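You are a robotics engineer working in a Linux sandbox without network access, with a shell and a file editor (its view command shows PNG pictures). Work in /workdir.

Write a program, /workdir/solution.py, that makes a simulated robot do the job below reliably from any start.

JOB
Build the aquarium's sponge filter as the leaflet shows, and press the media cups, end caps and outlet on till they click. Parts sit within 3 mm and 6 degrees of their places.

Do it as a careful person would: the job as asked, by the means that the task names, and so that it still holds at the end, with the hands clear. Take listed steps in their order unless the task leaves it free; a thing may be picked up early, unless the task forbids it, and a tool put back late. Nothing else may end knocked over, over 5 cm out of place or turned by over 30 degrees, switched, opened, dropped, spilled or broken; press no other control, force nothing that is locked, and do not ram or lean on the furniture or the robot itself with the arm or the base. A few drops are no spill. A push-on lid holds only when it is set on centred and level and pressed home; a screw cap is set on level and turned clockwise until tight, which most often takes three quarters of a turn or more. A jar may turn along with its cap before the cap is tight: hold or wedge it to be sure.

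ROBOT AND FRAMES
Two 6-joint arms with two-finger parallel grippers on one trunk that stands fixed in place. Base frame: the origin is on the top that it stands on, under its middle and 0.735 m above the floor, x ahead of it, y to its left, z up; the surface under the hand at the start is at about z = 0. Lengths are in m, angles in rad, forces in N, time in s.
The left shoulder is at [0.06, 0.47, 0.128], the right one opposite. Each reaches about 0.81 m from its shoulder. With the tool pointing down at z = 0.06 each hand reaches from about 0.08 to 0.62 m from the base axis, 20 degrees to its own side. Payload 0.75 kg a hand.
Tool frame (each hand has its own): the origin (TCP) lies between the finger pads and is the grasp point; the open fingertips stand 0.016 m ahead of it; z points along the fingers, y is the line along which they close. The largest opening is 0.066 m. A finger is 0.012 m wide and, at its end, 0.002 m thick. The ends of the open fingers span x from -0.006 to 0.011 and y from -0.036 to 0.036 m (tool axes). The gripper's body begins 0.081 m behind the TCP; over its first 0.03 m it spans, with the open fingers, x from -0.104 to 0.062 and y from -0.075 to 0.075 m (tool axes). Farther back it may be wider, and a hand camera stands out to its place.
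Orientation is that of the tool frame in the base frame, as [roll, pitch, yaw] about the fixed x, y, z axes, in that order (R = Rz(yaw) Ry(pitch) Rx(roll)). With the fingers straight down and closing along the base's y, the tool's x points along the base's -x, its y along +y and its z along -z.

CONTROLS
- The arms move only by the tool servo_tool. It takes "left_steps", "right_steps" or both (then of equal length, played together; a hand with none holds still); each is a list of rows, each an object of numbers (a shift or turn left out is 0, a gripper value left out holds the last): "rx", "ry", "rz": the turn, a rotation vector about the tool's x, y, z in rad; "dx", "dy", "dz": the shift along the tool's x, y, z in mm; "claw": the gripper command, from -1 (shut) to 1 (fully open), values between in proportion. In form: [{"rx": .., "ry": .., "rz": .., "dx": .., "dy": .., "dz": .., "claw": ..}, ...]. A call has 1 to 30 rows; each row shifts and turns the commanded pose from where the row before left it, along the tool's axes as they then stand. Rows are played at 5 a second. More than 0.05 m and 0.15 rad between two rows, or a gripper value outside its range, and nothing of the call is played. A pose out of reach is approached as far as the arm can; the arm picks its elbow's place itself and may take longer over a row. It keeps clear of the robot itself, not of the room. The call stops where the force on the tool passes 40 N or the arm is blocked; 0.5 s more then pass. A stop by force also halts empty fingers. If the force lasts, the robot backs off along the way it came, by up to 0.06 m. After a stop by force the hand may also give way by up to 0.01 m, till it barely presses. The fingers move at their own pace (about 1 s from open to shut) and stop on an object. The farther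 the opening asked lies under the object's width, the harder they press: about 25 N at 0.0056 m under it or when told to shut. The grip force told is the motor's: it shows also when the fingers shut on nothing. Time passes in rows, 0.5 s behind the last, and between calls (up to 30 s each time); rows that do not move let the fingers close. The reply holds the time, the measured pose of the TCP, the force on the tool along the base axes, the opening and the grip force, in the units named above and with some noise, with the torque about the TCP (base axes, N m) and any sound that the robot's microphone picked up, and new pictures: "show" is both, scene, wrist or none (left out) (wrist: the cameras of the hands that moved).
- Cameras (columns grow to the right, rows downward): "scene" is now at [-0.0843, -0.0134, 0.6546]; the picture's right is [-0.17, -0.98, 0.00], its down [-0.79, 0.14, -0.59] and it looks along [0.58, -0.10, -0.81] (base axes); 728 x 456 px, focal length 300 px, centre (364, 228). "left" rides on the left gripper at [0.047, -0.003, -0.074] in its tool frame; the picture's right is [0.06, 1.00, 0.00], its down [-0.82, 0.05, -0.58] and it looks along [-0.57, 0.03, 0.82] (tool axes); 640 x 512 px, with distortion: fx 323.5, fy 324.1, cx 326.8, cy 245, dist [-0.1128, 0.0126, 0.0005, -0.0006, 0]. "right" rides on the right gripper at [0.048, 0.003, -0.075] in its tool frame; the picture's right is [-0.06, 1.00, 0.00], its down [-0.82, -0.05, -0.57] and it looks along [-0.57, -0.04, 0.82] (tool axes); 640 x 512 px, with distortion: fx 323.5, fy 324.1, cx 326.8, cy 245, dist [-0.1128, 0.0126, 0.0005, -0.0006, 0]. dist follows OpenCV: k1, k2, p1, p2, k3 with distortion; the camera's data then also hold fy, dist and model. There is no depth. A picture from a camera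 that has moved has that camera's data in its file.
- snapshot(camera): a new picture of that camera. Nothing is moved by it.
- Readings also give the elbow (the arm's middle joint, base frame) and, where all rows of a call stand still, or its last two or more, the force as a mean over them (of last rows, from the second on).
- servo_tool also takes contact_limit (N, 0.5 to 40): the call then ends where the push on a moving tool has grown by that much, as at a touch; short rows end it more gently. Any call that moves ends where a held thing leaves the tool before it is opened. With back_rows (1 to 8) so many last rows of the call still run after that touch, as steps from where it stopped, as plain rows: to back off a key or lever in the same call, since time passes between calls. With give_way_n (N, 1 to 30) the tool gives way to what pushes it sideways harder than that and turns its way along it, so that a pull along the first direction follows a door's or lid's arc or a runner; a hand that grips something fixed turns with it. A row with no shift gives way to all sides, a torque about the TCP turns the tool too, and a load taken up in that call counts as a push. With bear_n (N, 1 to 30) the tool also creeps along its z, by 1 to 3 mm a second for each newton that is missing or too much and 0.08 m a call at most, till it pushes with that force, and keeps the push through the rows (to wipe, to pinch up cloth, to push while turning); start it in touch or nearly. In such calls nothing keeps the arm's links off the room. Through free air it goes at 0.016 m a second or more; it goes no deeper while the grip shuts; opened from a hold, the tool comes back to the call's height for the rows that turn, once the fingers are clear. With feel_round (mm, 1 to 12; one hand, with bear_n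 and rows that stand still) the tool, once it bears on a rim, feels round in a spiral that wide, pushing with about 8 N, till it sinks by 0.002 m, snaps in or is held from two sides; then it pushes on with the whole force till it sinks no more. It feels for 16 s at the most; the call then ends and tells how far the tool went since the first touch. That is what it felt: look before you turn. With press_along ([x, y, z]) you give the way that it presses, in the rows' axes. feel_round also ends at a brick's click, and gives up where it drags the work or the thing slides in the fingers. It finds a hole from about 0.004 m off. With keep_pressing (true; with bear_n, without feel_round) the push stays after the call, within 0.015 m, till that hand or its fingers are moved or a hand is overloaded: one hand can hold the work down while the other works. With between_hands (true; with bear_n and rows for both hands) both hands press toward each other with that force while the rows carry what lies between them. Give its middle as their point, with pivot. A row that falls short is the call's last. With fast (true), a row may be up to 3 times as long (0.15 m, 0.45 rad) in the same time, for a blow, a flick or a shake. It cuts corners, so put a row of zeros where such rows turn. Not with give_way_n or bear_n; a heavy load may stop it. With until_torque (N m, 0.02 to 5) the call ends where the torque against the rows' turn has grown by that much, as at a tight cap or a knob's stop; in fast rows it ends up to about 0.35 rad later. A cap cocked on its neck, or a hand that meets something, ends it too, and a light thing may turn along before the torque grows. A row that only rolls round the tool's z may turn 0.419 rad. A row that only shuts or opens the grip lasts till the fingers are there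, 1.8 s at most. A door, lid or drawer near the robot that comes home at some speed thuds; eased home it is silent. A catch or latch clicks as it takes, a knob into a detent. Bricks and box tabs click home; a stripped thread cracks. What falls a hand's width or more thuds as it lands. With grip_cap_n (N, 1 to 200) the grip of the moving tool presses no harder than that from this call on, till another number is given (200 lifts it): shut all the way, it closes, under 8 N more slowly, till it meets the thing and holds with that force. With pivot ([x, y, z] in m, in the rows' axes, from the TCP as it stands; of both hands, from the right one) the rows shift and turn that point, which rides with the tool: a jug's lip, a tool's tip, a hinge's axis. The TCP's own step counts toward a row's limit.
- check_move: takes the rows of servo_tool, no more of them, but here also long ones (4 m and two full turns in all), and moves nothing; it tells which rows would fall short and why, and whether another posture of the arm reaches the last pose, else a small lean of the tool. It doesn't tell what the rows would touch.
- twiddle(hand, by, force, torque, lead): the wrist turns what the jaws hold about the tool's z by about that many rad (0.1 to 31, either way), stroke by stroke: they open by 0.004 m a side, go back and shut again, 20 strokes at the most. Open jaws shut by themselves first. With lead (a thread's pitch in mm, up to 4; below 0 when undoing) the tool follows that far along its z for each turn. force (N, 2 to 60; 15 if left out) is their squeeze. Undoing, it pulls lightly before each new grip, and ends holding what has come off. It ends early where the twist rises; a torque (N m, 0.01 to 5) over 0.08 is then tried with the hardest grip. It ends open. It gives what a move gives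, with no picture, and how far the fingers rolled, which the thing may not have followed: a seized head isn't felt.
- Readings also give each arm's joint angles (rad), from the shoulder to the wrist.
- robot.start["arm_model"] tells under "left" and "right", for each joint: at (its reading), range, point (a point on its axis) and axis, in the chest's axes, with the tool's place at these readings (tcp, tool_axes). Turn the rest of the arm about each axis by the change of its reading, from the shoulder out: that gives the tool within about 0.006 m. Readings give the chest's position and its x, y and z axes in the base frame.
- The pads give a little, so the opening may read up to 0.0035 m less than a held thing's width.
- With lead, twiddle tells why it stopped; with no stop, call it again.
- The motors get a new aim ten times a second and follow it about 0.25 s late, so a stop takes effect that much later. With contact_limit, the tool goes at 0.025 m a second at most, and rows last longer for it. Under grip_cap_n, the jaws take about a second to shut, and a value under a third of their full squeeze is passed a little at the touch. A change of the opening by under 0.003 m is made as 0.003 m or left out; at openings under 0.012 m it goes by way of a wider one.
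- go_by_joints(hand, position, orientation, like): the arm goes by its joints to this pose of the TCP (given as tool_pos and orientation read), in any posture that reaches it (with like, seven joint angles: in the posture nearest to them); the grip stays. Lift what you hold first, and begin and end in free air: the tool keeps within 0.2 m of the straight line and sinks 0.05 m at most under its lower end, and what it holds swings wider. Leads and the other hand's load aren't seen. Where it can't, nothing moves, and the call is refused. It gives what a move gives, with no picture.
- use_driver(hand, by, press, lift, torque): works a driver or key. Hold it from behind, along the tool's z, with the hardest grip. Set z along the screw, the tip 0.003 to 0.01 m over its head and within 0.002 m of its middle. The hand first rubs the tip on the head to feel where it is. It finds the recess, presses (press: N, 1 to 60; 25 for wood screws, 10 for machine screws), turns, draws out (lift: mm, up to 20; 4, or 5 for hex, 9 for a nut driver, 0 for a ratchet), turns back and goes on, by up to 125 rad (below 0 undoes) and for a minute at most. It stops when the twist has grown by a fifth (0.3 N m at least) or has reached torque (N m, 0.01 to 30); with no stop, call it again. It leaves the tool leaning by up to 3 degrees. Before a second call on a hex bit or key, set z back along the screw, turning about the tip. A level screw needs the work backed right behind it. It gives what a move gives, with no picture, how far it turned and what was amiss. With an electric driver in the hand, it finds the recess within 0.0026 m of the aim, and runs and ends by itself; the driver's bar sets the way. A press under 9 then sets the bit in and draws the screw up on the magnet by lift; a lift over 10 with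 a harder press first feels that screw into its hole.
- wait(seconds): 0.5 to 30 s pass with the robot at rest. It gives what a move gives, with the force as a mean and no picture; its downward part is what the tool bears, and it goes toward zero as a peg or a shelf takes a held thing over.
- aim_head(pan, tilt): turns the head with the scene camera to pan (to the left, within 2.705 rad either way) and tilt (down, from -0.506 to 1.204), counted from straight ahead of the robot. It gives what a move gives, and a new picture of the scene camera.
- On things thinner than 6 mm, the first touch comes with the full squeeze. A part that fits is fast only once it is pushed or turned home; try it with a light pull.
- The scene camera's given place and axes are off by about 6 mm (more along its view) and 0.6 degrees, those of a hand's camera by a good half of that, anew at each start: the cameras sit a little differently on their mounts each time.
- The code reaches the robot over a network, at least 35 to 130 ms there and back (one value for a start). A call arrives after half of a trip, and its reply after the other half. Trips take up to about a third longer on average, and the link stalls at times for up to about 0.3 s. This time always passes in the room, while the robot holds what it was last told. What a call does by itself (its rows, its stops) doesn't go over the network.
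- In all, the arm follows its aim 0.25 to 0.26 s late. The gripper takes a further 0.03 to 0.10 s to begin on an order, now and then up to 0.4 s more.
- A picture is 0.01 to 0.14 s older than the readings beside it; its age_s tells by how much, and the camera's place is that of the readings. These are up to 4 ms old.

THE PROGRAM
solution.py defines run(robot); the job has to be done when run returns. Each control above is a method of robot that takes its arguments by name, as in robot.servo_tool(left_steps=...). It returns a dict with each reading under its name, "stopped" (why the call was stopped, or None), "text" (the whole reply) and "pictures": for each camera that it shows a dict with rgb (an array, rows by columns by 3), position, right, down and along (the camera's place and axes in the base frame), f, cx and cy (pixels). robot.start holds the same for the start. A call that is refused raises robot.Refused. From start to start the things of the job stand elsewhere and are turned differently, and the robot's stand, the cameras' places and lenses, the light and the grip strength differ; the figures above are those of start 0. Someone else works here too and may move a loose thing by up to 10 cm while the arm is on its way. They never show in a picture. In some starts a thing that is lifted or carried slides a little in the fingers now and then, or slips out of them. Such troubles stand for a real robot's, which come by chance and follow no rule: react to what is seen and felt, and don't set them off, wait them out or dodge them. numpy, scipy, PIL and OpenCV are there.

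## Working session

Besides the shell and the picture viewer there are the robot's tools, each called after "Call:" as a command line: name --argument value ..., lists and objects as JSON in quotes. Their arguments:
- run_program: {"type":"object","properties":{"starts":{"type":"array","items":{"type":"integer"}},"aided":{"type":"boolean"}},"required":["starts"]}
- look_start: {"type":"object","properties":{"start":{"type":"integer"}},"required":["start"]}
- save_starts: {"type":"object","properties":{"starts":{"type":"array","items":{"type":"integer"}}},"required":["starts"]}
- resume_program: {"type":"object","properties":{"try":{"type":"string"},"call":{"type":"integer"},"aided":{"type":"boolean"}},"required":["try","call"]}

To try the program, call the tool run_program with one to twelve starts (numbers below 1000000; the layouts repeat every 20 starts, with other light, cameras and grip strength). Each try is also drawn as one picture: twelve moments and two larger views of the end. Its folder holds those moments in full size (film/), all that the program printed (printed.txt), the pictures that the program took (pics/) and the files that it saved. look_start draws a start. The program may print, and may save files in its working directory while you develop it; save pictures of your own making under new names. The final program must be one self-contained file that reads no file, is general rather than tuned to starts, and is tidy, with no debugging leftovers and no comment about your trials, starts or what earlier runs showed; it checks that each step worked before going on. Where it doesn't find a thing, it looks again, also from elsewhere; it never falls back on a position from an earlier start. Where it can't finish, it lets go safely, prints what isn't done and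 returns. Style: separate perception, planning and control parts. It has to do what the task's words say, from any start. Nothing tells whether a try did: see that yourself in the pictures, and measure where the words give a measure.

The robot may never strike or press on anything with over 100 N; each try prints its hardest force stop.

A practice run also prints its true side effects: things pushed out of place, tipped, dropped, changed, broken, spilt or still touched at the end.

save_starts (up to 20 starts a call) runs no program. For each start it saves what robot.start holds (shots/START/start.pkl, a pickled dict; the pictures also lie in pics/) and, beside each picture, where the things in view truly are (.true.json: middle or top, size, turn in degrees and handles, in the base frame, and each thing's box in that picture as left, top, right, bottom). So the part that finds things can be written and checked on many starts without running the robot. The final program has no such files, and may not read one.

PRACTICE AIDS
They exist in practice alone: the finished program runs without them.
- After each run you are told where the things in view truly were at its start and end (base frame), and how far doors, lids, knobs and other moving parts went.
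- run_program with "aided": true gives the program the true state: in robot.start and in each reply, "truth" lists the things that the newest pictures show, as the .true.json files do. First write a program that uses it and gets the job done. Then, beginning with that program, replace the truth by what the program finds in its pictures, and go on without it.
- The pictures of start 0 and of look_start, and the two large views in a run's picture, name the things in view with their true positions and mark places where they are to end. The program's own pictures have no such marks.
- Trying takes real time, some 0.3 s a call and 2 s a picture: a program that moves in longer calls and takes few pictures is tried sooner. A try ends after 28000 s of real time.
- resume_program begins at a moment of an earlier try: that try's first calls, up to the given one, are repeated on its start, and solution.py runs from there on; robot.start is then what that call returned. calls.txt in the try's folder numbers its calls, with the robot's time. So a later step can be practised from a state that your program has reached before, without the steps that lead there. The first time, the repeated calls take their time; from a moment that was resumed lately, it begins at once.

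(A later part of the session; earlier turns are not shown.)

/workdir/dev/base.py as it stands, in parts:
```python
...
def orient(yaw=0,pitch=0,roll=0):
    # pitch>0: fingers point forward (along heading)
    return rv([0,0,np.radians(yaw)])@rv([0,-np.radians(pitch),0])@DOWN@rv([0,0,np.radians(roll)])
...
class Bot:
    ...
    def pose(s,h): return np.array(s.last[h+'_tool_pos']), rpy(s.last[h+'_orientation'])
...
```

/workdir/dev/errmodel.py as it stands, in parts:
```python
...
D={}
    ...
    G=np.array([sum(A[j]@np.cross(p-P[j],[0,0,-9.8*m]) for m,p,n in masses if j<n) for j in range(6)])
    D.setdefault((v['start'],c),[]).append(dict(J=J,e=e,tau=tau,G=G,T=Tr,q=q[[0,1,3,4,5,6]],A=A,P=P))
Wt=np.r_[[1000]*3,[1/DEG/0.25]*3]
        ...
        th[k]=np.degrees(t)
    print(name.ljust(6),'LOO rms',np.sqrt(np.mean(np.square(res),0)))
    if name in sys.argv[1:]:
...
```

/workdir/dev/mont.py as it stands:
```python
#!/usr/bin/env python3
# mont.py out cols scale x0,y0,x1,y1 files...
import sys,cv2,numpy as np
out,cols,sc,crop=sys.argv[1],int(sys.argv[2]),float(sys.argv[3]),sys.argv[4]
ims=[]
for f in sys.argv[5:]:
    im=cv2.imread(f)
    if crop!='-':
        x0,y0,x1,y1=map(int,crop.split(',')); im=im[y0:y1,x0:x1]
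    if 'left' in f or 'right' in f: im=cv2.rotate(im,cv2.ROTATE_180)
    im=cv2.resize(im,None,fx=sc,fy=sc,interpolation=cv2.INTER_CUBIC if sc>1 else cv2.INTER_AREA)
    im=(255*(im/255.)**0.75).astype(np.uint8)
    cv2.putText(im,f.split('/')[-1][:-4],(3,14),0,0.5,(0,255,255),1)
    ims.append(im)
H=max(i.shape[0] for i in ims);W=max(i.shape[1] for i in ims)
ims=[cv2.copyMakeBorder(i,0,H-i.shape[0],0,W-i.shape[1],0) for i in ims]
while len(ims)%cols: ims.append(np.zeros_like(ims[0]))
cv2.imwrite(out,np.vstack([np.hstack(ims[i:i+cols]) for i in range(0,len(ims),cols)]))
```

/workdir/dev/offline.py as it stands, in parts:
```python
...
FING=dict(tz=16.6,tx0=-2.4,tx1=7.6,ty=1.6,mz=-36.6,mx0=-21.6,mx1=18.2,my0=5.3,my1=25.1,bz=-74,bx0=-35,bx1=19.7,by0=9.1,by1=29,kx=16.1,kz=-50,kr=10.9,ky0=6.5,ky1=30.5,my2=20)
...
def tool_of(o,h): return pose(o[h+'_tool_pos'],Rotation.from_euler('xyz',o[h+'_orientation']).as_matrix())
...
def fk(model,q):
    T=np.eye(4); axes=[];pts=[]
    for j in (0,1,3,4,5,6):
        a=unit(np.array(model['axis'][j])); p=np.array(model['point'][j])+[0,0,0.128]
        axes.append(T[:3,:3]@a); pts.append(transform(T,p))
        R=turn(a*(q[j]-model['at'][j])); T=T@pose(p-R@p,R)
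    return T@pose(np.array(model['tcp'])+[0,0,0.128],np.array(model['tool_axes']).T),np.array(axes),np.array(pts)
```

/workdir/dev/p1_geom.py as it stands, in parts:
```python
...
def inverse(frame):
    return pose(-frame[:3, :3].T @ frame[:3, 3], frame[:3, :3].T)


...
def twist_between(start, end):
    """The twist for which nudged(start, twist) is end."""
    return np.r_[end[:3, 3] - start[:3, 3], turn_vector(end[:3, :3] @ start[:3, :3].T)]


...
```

```bash
cd /workdir; python3 - <<'EOF'
s=open('dev/errmodel.py').read()
s=s.replace("    D.setdefault(","    if q[3]<0.5: print('skip',v['start'],c,e[:3]*1000); continue\n    D.setdefault(")
s=s.replace("print(name.ljust(6),'LOO rms',np.sqrt(np.mean(np.square(res),0)))","print(name.ljust(6),'LOO rms',np.sqrt(np.mean(np.square(res),0)),'med',1.48*np.median(np.abs(res),0))\n    if name=='t': print([(i,r.round(1).tolist()) for i,r in enumerate(res) if np.abs(r).max()>2])")
open('dev/errmodel.py','w').write(s)
EOF
python3 dev/errmodel.py  tg
```

```text
skip 0 left [ -2.71   4.79 -11.25]
skip 5 left [-1.29  6.06 -2.57]
skip 7 left [-0.26  2.47  2.98]
       LOO rms [1.07 1.01 0.94 0.21 0.19 0.25] med [0.98 0.83 0.75 0.19 0.16 0.16]
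p      LOO rms [0.76 0.75 0.78 0.16 0.12 0.24] med [0.64 0.61 0.75 0.11 0.12 0.12]
w      LOO rms [1.02 1.03 0.9  0.14 0.12 0.22] med [0.8  0.88 0.9  0.1  0.11 0.11]
t      LOO rms [0.74 0.82 0.86 0.16 0.14 0.22] med [0.43 0.47 0.73 0.11 0.13 0.09]
[(41, [-0.4, 2.0, -0.8, -0.1, 0.1, -0.2]), (42, [-1.0, -4.2, -0.7, 0.1, -0.0, 0.6]), (49, [-0.1, 0.6, -2.0, -0.1, -0.2, 0.0]), (55, [-0.7, 2.2, 1.4, 0.0, -0.2, -0.6]), (56, [-3.0, -1.9, 1.2, 0.0, -0.2, -0.3]), (58, [-0.2, -1.9, 2.5, 0.2, -0.1, 0.3]), (64, [0.1, -0.0, -3.7, -0.0, 0.1, -0.0]), (71, [-2.5, 0.1, -1.2, -0.1, -0.0, 0.3]), (88, [-3.2, 1.4, 0.8, 0.0, 0.1, 0.1])]
v      LOO rms [1.03 1.01 0.92 0.14 0.12 0.24] med [0.85 0.87 0.93 0.1  0.12 0.1 ]
g      LOO rms [0.99 0.97 0.72 0.22 0.2  0.25] med [0.87 0.81 0.46 0.17 0.19 0.18]
f      LOO rms [1.11 1.04 1.01 0.22 0.19 0.24] med [1.02 0.86 0.84 0.17 0.17 0.18]
s      LOO rms [0.83 0.71 0.78 0.21 0.2  0.23] med [0.49 0.54 0.49 0.21 0.19 0.15]
l      LOO rms [1.05 0.91 0.79 0.21 0.18 0.25] med [0.84 0.68 0.57 0.19 0.16 0.14]
gf     LOO rms [1.06 1.01 0.81 0.22 0.2  0.24] med [0.92 0.88 0.51 0.17 0.19 0.17]
pt     LOO rms [0.48 0.6  0.64 0.14 0.12 0.22] med [0.26 0.36 0.41 0.08 0.07 0.1 ]
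pg     LOO rms [0.72 0.7  0.7  0.16 0.14 0.24] med [0.52 0.65 0.55 0.12 0.14 0.11]
tg     LOO rms [0.76 0.82 0.64 0.18 0.15 0.22] med [0.37 0.51 0.37 0.11 0.12 0.09]
    (0, 'right') [-0.5  -0.47  0.13  1.69  0.03 -2.7   1.01 -0.19 -0.61 -0.18 -0.06 -2.66  0.19 -0.05  0.86  0.44]
    (0, 'left') [ 1.49  1.32 -1.47 -4.99  0.7   0.69 -0.   -0.16 -1.34  0.16  0.17 -0.68 -0.35  0.89 -0.44 -0.41]
    (5, 'right') [ 1.78 -0.42 -0.75 -3.47 -1.48  0.59  0.37  0.5   0.27  0.05 -0.07  0.45  0.19  1.32  2.2  -0.05]
    (5, 'left') [ 0.78  0.89 -2.26 -3.03  1.24  1.3  -0.1   0.01 -0.92  0.41  0.16 -1.34 -0.35  2.1   0.93  0.07]
    (7, 'right') [ 1.26 -0.8   0.25 -1.78 -2.26 -0.35  1.02  0.66 -0.15  0.27 -0.1  -0.13  0.36  0.48  0.68 -0.28]
    (7, 'left') [-1.02 -0.32  0.31  2.44  0.15 -0.63  0.91  0.2  -1.02  0.22 -0.01  0.67  0.06 -0.05  0.03 -0.39]
ptg    LOO rms [0.51 0.6  0.61 0.14 0.11 0.23] med [0.31 0.35 0.38 0.07 0.08 0.1 ]
ptgf   LOO rms [0.57 0.65 0.7  0.14 0.12 0.22] med [0.34 0.36 0.43 0.08 0.08 0.1 ]
ptsl   LOO rms [0.46 0.6  0.69 0.13 0.14 0.19] med [0.36 0.28 0.45 0.08 0.1  0.07]
ptgsl  LOO rms [0.48 0.57 0.66 0.14 0.14 0.19] med [0.35 0.27 0.39 0.07 0.09 0.08]
```

```bash
cd /workdir
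cat >> dev/offline.py <<'EOF'
def ik(model,T,q):
    q=np.array(q,float)
    for i in range(20):
        F,A,P=fk(model,q); J=np.vstack([np.cross(A,F[:3,3]-P).T,A.T]); q[[0,1,3,4,5,6]]+=np.linalg.solve(J,twist_between(F,T))
    return q[[0,1,3,4,5,6]]
EOF
cat > /tmp/t.py <<'EOF'
exec(open('/workdir/dev/offline.py').read())
exec(open('/workdir/dev/base.py').read())
np.set_printoptions(precision=2)
L=pickle.load(open('/workdir/runs/005_start0/log.pkl','rb')); st=L[0][1]; M=st['arm_model']['right']; F=[0.34,-0.015]
tg=[([0.25,-0.40,0.25],orient(0)),([0.28,-0.2,0.19],orient(40,10))]+[([F[0]+x,F[1]+y,z],orient(yaw,pitch,roll)) for yaw,pitch,x,y,z,roll in [(0,0,-.02,0,.17,0),(30,0,-.02,-.03,.14,0),(60,0,0,-.06,.14,0),(90,0,0,-.09,.14,0),(120,0,.01,-.09,.14,0),(90,25,0,-.07,.14,0),(60,25,-.02,-.05,.14,0),(60,25,-.02,-.05,.19,0),(60,10,-.02,-.05,.16,0),(45,30,-.04,-.04,.15,25),(45,30,-.04,-.04,.15,-25),(20,25,-.04,-.01,.14,0),(-10,15,-.04,0,.14,0),(70,15,-.04,-.2,.16,0),(100,15,.06,-.2,.16,0),(30,15,-.13,-.12,.16,0)]]
prev=L[1][1]; cmd=tool_of(st,'right')
for (p,R),(t,o) in zip(tg,L[2:]):
    T0=tool_of(prev,'right'); cmd=cmd@inverse(T0)@pose(p,R); q=o['right_joint angles']
    qm=ik(M,tool_of(o,'right'),q); print('moved',np.degrees(qm-ik(M,T0,prev['right_joint angles'])).round(0),'cmd-q',np.degrees(ik(M,cmd,q)-qm)); prev=o
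EOF
python3 /tmp/t.py | tr -s ' '
```

```text
moved [-32. -43. 41. 0. 1. -31.] cmd-q [ 0.45 -0.34 0.31 -0.37 0.47 0.33]
moved [ 33. 20. -5. -3. -24. -6.] cmd-q [ 0.01 0.61 -0.73 -0.1 -0.22 -0.51]
moved [ 8. 46. -64. 2. 26. 46.] cmd-q [ 0.03 -0.26 0.6 0.42 -0.37 0.45]
moved [ -2. -7. 20. 1. -11. -30.] cmd-q [-0.18 -1.55 1.12 0.45 -0.79 -0.37]
moved [ -4. -5. 6. 0. -3. -35.] cmd-q [-0.12 -1.2 0.67 0.27 -0.51 -0.51]
moved [ -2. -5. 8. 0. -3. -33.] cmd-q [-0.04 -1.28 0.75 -0.09 -0.51 -0.16]
moved [ -1. -0. -1. -0. 0. -30.] cmd-q [-0.12 -0.14 -0.24 -0.11 -0.12 -0.46]
moved [ -5. -8. 16. 20. -24. 16.] cmd-q [-0.19 -1.16 0.91 0.61 -0.91 0.05]
moved [ 10. -4. 5. -18. -11. 49.] cmd-q [-0.04 -0.74 0.16 -0.1 0.03 0.1 ]
moved [ 0. -2. -7. -1. 10. 0.] cmd-q [-0.04 -0.84 -0.68 0.08 0.15 -0.29]
moved [ 0. 8. -12. -1. 16. 1.] cmd-q [-0.12 0.71 -0.98 0.24 0.59 -0.34]
moved [ 6. -7. 20. -12. -28. 53.] cmd-q [ 0.21 -0.78 0.38 -0.75 -0.48 0.75]
moved [ 1. -1. 1. -2. -1. -47.] cmd-q [ 0.03 -0.98 0.46 0.13 -0.43 -0.3 ]
moved [ 5. 10. -15. -7. 17. 54.] cmd-q [ 0.08 0.49 -0.49 0.27 -0.17 0.17]
moved [ -1. 13. -22. 7. 22. 23.] cmd-q [-0.14 0.22 -0.15 0.18 -0.09 0.11]
moved [ -25. -38. 50. 23. -22. -109.] cmd-q [ 0.07 -0.46 -0.18 -0.04 0.93 -0.12]
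moved [-12. 17. -22. 7. 14. -43.] cmd-q [ 0.11 0.49 -0.73 -0.1 0.2 -0.27]
moved [ 41. -14. 18. -26. -11. 117.] cmd-q [ 0.13 0.34 -0.7 0.3 0.37 -0.02]
```

```bash
cd /workdir; ls -la . dev runs | head -80; cat dev/p1_geom.py
```

```text
.:
total 36
drwxr-xr-x  7 agent agent 4096 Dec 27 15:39 .
drwxr-xr-x 22 root  root  4096 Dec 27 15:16 ..
drwxr-xr-x  2 agent agent 4096 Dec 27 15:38 dev
drwxr-xr-x  2 agent agent 4096 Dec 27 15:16 pics
drwxr-xr-x 10 agent agent 4096 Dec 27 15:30 runs
drwxr-xr-x 22 agent agent 4096 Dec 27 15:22 shots
-rw-r--r--  1 agent agent 2766 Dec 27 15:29 solution.py
drwxr-xr-x  3 agent agent 4096 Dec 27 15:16 start0

dev:
total 109056
drwxr-xr-x 2 agent agent      4096 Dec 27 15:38 .
drwxr-xr-x 7 agent agent      4096 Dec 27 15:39 ..
-rw-r--r-- 1 agent agent 111604944 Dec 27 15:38 ba.pkl
-rw-r--r-- 1 agent agent      1486 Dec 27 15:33 ba1.py
-rw-r--r-- 1 agent agent      3545 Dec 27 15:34 ba2.py
-rw-r--r-- 1 agent agent      2003 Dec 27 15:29 base.py
-rw-r--r-- 1 agent agent      2474 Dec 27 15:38 errmodel.py
-rw-r--r-- 1 agent agent      3224 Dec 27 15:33 fit_finger.py
-rwxr-xr-x 1 agent agent       884 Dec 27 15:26 mont.py
-rw-r--r-- 1 agent agent      5538 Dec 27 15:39 offline.py
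-rw-r--r-- 1 agent agent      2133 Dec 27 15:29 p1_geom.py
-rw-r--r-- 1 agent agent      3637 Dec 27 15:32 p2_solid.py
-rw-r--r-- 1 agent agent     12135 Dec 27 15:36 p4_edges.py
-rw-r--r-- 1 agent agent       672 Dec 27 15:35 show_ba.py

runs:
total 40
drwxr-xr-x 10 agent agent 4096 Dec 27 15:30 .
drwxr-xr-x  7 agent agent 4096 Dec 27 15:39 ..
drwxr-xr-x  3 agent agent 4096 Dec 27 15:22 002_start9
drwxr-xr-x  4 agent agent 4096 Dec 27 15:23 003_start0
drwxr-xr-x  4 agent agent 4096 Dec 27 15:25 004_start0
drwxr-xr-x  4 agent agent 4096 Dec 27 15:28 005_start0
drwxr-xr-x  4 agent agent 4096 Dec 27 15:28 005_start13
drwxr-xr-x  4 agent agent 4096 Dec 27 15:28 005_start5
drwxr-xr-x  4 agent agent 4096 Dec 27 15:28 005_start7
drwxr-xr-x  4 agent agent 4096 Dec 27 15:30 006_start0
import cv2
import numpy as np
from scipy import ndimage
from scipy.spatial import ConvexHull
from scipy.spatial.transform import Rotation

MM = 1e-3
DEG = np.pi / 180
X, Y, Z = np.eye(3)


# ======================================================================
# Geometry.  Poses are 4 x 4 matrices; a twist is (shift, turn).
# ======================================================================

def unit(v):
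    return v / np.maximum(np.linalg.norm(v, axis=-1, keepdims=True), 1e-12)


def skew(v):
    return np.array([[0, -v[2], v[1]], [v[2], 0, -v[0]], [-v[1], v[0], 0]])


def turn(vector):
    """Rotation matrix of a rotation vector."""
    return cv2.Rodrigues(np.asarray(vector, float))[0]


def turn_vector(rotation):
    return Rotation.from_matrix(rotation).as_rotvec()


def turn_between(a, b):
    """The shortest rotation that takes direction a to direction b."""
    axis = np.cross(a, b)
    return turn(unit(axis) * np.arctan2(np.linalg.norm(axis), a @ b))


def pose(position=(0, 0, 0), rotation=np.eye(3)):
    result = np.eye(4)
    result[:3, :3], result[:3, 3] = rotation, position
    return result


def inverse(frame):
    return pose(-frame[:3, :3].T @ frame[:3, 3], frame[:3, :3].T)


def transform(frame, points):
    return np.asarray(points) @ frame[:3, :3].T + frame[:3, 3]


def shifted(frame, shift):
    return pose(frame[:3, 3] + shift, frame[:3, :3])


def nudged(frame, twist):
    """The frame shifted, and turned about its own origin, in its parent's axes."""
    return pose(frame[:3, 3] + twist[:3], turn(twist[3:]) @ frame[:3, :3])


def twist_between(start, end):
    """The twist for which nudged(start, twist) is end."""
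    return np.r_[end[:3, 3] - start[:3, 3], turn_vector(end[:3, :3] @ start[:3, :3].T)]


def lever(offset):
    """Maps a twist about one point to the twist about a point this far from it."""
    result = np.eye(6)
    result[:3, 3:] = -skew(offset)
    return result


def both(rotation):
    """The rotation applied to both halves of a twist."""
    return np.kron(np.eye(2), rotation)


def tilt_of(frame):
    return np.arccos(np.clip(frame[2, 2], -1, 1))
```

```bash
cd /workdir; cat dev/p2_solid.py; cat dev/p4_edges.py
```

```text
# ======================================================================
# Models: every thing is a few convex solids of known size and colour.
# ======================================================================

COLOURS = {
    "room": (150, 135, 110), "board": (120, 125, 100), "wood": (150, 110, 70),
    "bore": (75, 55, 38), "black": (38, 36, 34), "slate": (62, 60, 64),
    "glass": (100, 95, 80), "green": (35, 120, 70), "deep green": (10, 45, 25),
    "clear green": (100, 140, 95), "blue": (35, 70, 125), "deep blue": (15, 25, 45),
    "finger": (34, 32, 28),
}
PAINTS = list(COLOURS)


class Solid:
    """A convex solid, with the planes of its faces and the edges between them."""

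    def __init__(self, points, paint, top=None):
        points = np.asarray(points, float)
        hull = ConvexHull(points)
        planes, face = np.unique(hull.equations.round(6) + 0.0, axis=0, return_inverse=True)
        face = face.ravel()
        self.normals, self.offsets = planes[:, :3], -planes[:, 3]
        self.paint = np.where(self.normals[:, 2] > 0.99, PAINTS.index(top or paint), PAINTS.index(paint))
        edges = [(*np.delete(hull.simplices[i], k), face[i], face[j])
                 for i, row in enumerate(hull.neighbors) for k, j in enumerate(row)
                 if i < j and face[i] != face[j]]
        edges = np.array(edges)
        self.ends, self.sides = points[edges[:, :2]], edges[:, 2:]
        self.centre = (points.min(0) + points.max(0)) / 2
        self.radius = np.linalg.norm(points - self.centre, axis=1).max()

    def outline(self, eye):
        """The edges that show from the eye: the contour, and where two paints meet."""
        facing = (self.normals @ eye > self.offsets)[self.sides]
        paints = self.paint[self.sides]
        contour = facing[:, 0] != facing[:, 1]
        return self.ends[contour | (facing.all(1) & (paints[:, 0] != paints[:, 1]))]

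    def cast(self, eye, rays):
        """For unit rays from the eye: which of them hit, how far off, and on what paint."""
        to_centre = self.centre - eye
        near = np.flatnonzero(to_centre @ to_centre - (rays @ to_centre) ** 2 < self.radius ** 2)
        slope = rays[near] @ self.normals.T
        with np.errstate(divide="ignore", invalid="ignore"):
            reach = (self.offsets - self.normals @ eye) / slope
        entry = np.where(slope < 0, reach, -np.inf)
        face, depth = entry.argmax(1), entry.max(1, initial=-np.inf)
        hit = (depth > 0) & (depth < np.where(slope >= 0, reach, np.inf).min(1, initial=np.inf))
        return near[hit], depth[hit], self.paint[face[hit]]


def lathe(rings, paint, top=None, place=np.eye(4), sides=40):
    """A solid of revolution from (radius, height) pairs in mm."""
    angles = np.arange(sides) * 2 * np.pi / sides
    points = [(r * np.cos(a), r * np.sin(a), z) for r, z in rings for a in angles]
    return Solid(transform(place, np.array(points) * MM), paint, top)


def disc(radius, height, paint, place=np.eye(4)):
    """The look of a hole in a flat face."""
    return lathe([(radius, height - 0.05), (radius, height + 0.05)], paint, place=place)


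def box(low, high, paint, top=None, rounding=0.0):
    """A box between two corners in mm, with its edges rounded."""
    corners = np.array([(x, y, z) for x in (-1, 1) for y in (-1, 1) for z in (-1, 1)])
    middle, half = np.add(low, high) / 2, np.subtract(high, low) / 2 - rounding
    fan = unit(np.array([(i, j, 3 - i - j) for i in range(4) for j in range(4 - i)], float))
    points = middle + corners[:, None] * (half + rounding * fan)
    return Solid(points.reshape(-1, 3) * MM, paint, top)


# ======================================================================
# Perception, part 1: matching a model's outline to a picture.
# ======================================================================

def shade(rgb):
    """Brightness and two hue measures, whose differences do not depend on the light."""
    r, g, b = np.moveaxis(np.log(np.asarray(rgb, np.float32) + 10), -1, 0)
    return np.stack([(r + g + b) / 3, 1.6 * (g - r), 1.3 * (b - g)], -1)


SHADES = shade([COLOURS[name] for name in PAINTS])


class Picture:
    """An image with its lens, and the camera's pose as the robot reports it."""

    def __init__(self, camera, data):
        self.camera = camera
        self.rgb = np.asarray(data["rgb"], np.float32)
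        self.size = np.array(self.rgb.shape[1::-1])
        self.focal = np.array([data["f"], data.get("fy", data["f"])])
        self.centre = np.array([data["cx"], data["cy"]]) - PIXEL_CENTRE
        self.dist = np.array(data.get("dist", np.zeros(5)), float)
        axes = np.array([data["right"], data["down"], data["along"]], float).T
        self.reported = pose(data["position"], Rotation.from_matrix(axes).as_matrix())
        self.shades = shade(self.rgb)
        self._gradients = {}

    def _warp(self, xy):
        k1, k2, p1, p2, k3 = self.dist
        x, y = xy[..., 0], xy[..., 1]
        r2 = np.minimum(x * x + y * y, 3.0)
        radial = 1 + r2 * (k1 + r2 * (k2 + r2 * k3))
        return np.stack([x * radial + 2 * p1 * x * y + p2 * (r2 + 2 * x * x),
                         y * radial + 2 * p2 * x * y + p1 * (r2 + 2 * y * y)], -1)

    def project(self, points):
        """Pixels of points in the camera's frame."""
        return self._warp(points[..., :2] / np.maximum(points[..., 2:], 1e-4)) * self.focal + self.centre

    def rays(self, pixels):
        """Unit rays through pixels, in the camera's frame."""
        seen = (pixels - self.centre) / self.focal
        xy = seen.copy()
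        for _ in range(10 if self.dist.any() else 0):
            xy += seen - self._warp(xy)
        return unit(np.concatenate([xy, np.ones_like(xy[..., :1])], -1))

    def inside(self, pixels, margin=3):
        return ((pixels > margin) & (pixels < self.size - 1 - margin)).all(-1)

    def sample(self, pixels):
        pixels = pixels.astype(np.float32)
        return cv2.remap(self.rgb, pixels[..., 0], pixels[..., 1], cv2.INTER_CUBIC,
                         borderMode=cv2.BORDER_REPLICATE).clip(0)

    def gradients(self, blur):
        """Slopes of the shades to the right and downward, scaled to the height of a step."""
        if blur not in self._gradients:
            smooth = cv2.GaussianBlur(self.shades, (0, 0), blur) * (2.5 * np.hypot(blur, 0.8) / 8)
            slopes = np.stack([cv2.Sobel(smooth, -1, 1, 0), cv2.Sobel(smooth, -1, 0, 1)], 2)
            slopes[[0, -1]] = slopes[:, [0, -1]] = 0
            self._gradients[blur] = slopes
        return self._gradients[blur]


def cast(things, rays):
    """First hits of camera rays on things, given as (solids, pose in the camera's frame).

    Returns for each ray the index of the thing (-1 for none), the distance and the paint.
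    """
    which, paint = np.full(len(rays), -1), np.zeros(len(rays), int)
    depth = np.full(len(rays), np.inf)
    for index, (solids, frame) in enumerate(things):
        eye, local = inverse(frame)[:3, 3], rays @ frame[:3, :3]
        for solid in solids:
            hit, distance, colour = solid.cast(eye, local)
            nearer = distance < depth[hit]
            hit = hit[nearer]
            which[hit], depth[hit], paint[hit] = index, distance[nearer], colour[nearer]
    return which, depth, paint


class Outline:
    """Points on the visible edges of one thing, each with the step in colour to expect."""

    def __init__(self, picture, solids, frame, others, spacing=3.0, most=260):
        self.picture = picture
        eye = inverse(frame)[:3, 3]
        ends = np.concatenate([solid.outline(eye) for solid in solids])
        points, along = self._spread(ends, frame, spacing, most)
        seen = transform(frame, points)
        pixels = picture.project(seen)
        tangent = unit(picture.project(seen + 1e-5 * along @ frame[:3, :3].T) - pixels)
        normals = tangent[:, ::-1] * (1, -1)
        probes = pixels[:, None] + normals[:, None] * np.array([-2.0, -0.4, 0.4, 2.0])[:, None]
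        hits = cast([(solids, frame)] + others, picture.rays(probes.reshape(-1, 2)))
        which, depth, paint = (h.reshape(-1, 4) for h in hits)
        step = SHADES[paint[:, 2]] - SHADES[paint[:, 1]]
        keep = (((which[:, 1:3] == 0).any(1))
                & (depth[:, 1:3].max(1) > np.linalg.norm(seen, axis=1) - 1.5 * MM)
                & (paint[:, 0] == paint[:, 1]) & (paint[:, 2] == paint[:, 3])
                & (np.linalg.norm(step, axis=1) > 0.3))
        self.points, self.pixels, self.normals = points[keep], pixels[keep], normals[keep]
        self.step, self.paints = step[keep], paint[keep, 1:3]

    def _spread(self, ends, frame, spacing, most):
        """Evenly spaced points (and directions) on those parts of the edges that are in view."""
        cuts = np.ceil(np.linalg.norm(ends[:, 1] - ends[:, 0], axis=1) / (6 * MM)).astype(int)
        edge = np.repeat(np.arange(len(ends)), cuts)
        piece = (ends[edge, 1] - ends[edge, 0]) / cuts[edge, None]
        start = ends[edge, 0] + piece * (np.arange(len(edge)) - (np.cumsum(cuts) - cuts)[edge])[:, None]
        a, b = (self.picture.project(transform(frame, p)) for p in (start, start + piece))
        length = np.linalg.norm(b - a, axis=1) * (self.picture.inside(a) & self.picture.inside(b))
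        total = np.cumsum(length)
        spacing = max(spacing, total[-1] / (2 * most))
        marks = np.arange(spacing / 2, total[-1], spacing)
        at = np.searchsorted(total, marks)
        share = 1 - (total[at] - marks) / length[at]
        return start[at] + share[:, None] * piece[at], unit(piece[at])

    def __len__(self):
        return len(self.points)

    def motion(self, frame):
        """How each point moves in the picture (px) for a twist of the thing: n x 2 x 6."""
        seen = transform(frame, self.points)
        moved = self.picture.project(seen[:, None] + 1e-6 * np.eye(3)) - self.picture.project(seen)[:, None]
        shift = moved.transpose(0, 2, 1) / 1e-6
        return np.concatenate([shift, np.cross((seen - frame[:3, 3])[:, None], shift)], 2)

    def _likeness(self, found, step):
        """From 0 to 1: how well steps of shade found in the picture answer the expected ones."""
        size = np.linalg.norm(step, axis=-1)
        along = (found * step).sum(-1) / size
        agree = along / (np.linalg.norm(found, axis=-1) + 0.03)
        return np.tanh(np.clip(along, 0, None) / (0.45 * size)) * np.clip(2 * agree - 0.7, 0, 1)

    def rate(self, moves, chosen, blur):
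        """Mean likeness of the chosen points under each of many trial moves (trials x n x 2)."""
        at = np.clip(np.rint(self.pixels[chosen] + moves), 0, self.picture.size - 1).astype(int)
        slopes = self.picture.gradients(blur)[at[..., 1], at[..., 0]]
        n = self.normals[chosen, :, None].astype(np.float32)
        across = slopes[:, :, 0] * n[:, 0] + slopes[:, :, 1] * n[:, 1]
        askew = slopes[:, :, 0] * n[:, 1] - slopes[:, :, 1] * n[:, 0]
        a2, b2 = (across ** 2).sum(-1), (askew ** 2).sum(-1)
        return (self._likeness(across, self.step[chosen]) * (a2 / (a2 + 2 * b2 + 1e-6))).mean(1)

    def search(self, reach):
        """Likeness of the edges found along each normal, and their exact offsets (px)."""
        offsets = np.arange(-2 * reach - 6, 2 * reach + 7) / 2
        line = self.pixels[:, None] + offsets[:, None] * self.normals[:, None]
        side = self.normals[:, None, ::-1] * (1, -1)
        profile = sum(self.picture.sample(line + s * side) for s in (-1, 0, 1)) / 3
        tones = ndimage.uniform_filter1d(shade(profile), 3, axis=1)
        likeness = self._likeness(np.roll(tones, -3, 1) - np.roll(tones, 3, 1), self.step[:, None])
        rise = np.roll(profile, -3, 1) - np.roll(profile, 3, 1)
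        slope = ndimage.gaussian_filter1d(profile, 1.3, axis=1, order=1)
        before, here, after = ((np.roll(slope, s, 1) * rise).sum(2) for s in (1, 0, -1))
        peak = (here > 0) & (here >= before) & (here > after)
        exact = offsets + peak * 0.25 * (before - after) / np.minimum(before - 2 * here + after, -1e-6)
        return (likeness * peak * self.picture.inside(line, 1))[:, 6:-6], exact[:, 6:-6]


class Match:
    """The pose of a thing in the camera's frame, fitted to the picture's edges.

    It starts from an expected pose and its covariance.  `quality` is the share of the
    outline that was found; `info` and `pull` are the normal equations of the edges alone.
    """

    def __init__(self, picture, solids, frame, covariance, others):
        self.frame, self.quality, self.count = frame, 0.0, 0
        self.info, self.pull, self.surprise = np.zeros((6, 6)), np.zeros(6), 0.0
        covariance = covariance + np.diag([0.1 * MM] * 3 + [0.1 * DEG] * 3) ** 2
        prior = np.linalg.inv(covariance)
        outline = Outline(picture, solids, frame, others)
        if len(outline) < FEWEST_EDGE_POINTS:
            return
        self.frame = nudged(frame, self._rough(outline, frame, np.linalg.cholesky(covariance)))
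        for reach, widths in ((5, (3.0, 2.0, 1.4, 1.0)), (3, (1.4, 1.0, 0.7, 0.7))):
            outline = Outline(picture, solids, self.frame, others)
            if len(outline) < FEWEST_EDGE_POINTS:
                self.quality = 0.0
                return
            self._refine(outline, prior, twist_between(self.frame, frame), reach, widths)
        miss = twist_between(frame, self.frame)
        self.surprise = np.sqrt(miss @ prior @ miss)

    @staticmethod
    def _rough(outline, frame, root):
        """The best of many random twists, narrowed down from blurred to sharp edges."""
        random = np.random.default_rng(0)
        chosen = np.unique(np.linspace(0, len(outline) - 1, 70).astype(int))
        motion = (outline.motion(frame)[chosen] @ root).reshape(-1, 6)
        _, sizes, modes = np.linalg.svd(motion / np.sqrt(len(chosen)), full_matrices=False)
        if sizes[0] < 0.7:
            return np.zeros(6)
        motion = (motion @ modes.T).astype(np.float32)
        blurs = (4, 2, 1) if sizes[0] > 8 else (2, 1) if sizes[0] > 2 else (1,)
        count = int(np.clip(12 * np.prod(1 + 1.2 * sizes / blurs[0]), 200, 5000))
        trials = random.normal(size=(count, 6)) * np.where(sizes > blurs[0] / 3, 1.35, 0)
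        for blur in blurs + (1,):
            moves = (trials.astype(np.float32) @ motion.T).reshape(len(trials), -1, 2)
            merit = outline.rate(moves, chosen, blur) - 0.004 * (trials ** 2).sum(1)
            best = trials[np.argsort(-merit)[:20]]
            jitter = random.normal(size=(25, 20, 6)) * np.minimum(0.6 * blur / sizes, 0.6)
            trials = np.vstack([best, (best + jitter).reshape(-1, 6)])
        return root @ modes.T @ best[0]

    def _refine(self, outline, prior, to_expected, reach, widths):
        """Robust least squares on the edges near the outline."""
        likeness, offsets = outline.search(reach)
        slopes = np.einsum("nk,nkj->nj", outline.normals, outline.motion(self.frame))
        twist, rows = np.zeros(6), np.arange(len(outline))
        for width in widths:
            misses = offsets - (slopes @ twist)[:, None]
            weights = likeness * np.exp(-0.5 * (misses / width) ** 2)
            pick = weights.argmax(1)
            weight, offset = weights[rows, pick], offsets[rows, pick]
            weighted = slopes.T * (weight / EDGE_NOISE ** 2)
            self.info, pull = weighted @ slopes, weighted @ offset
            twist = np.linalg.solve(self.info + prior, pull + prior @ to_expected)
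        self.frame, self.pull = nudged(self.frame, twist), pull - self.info @ twist
        self.quality, self.count = np.minimum(weight / 0.5, 1).mean(), len(outline)
        self.outline, self.weight, self.offset = outline, weight, offset
```

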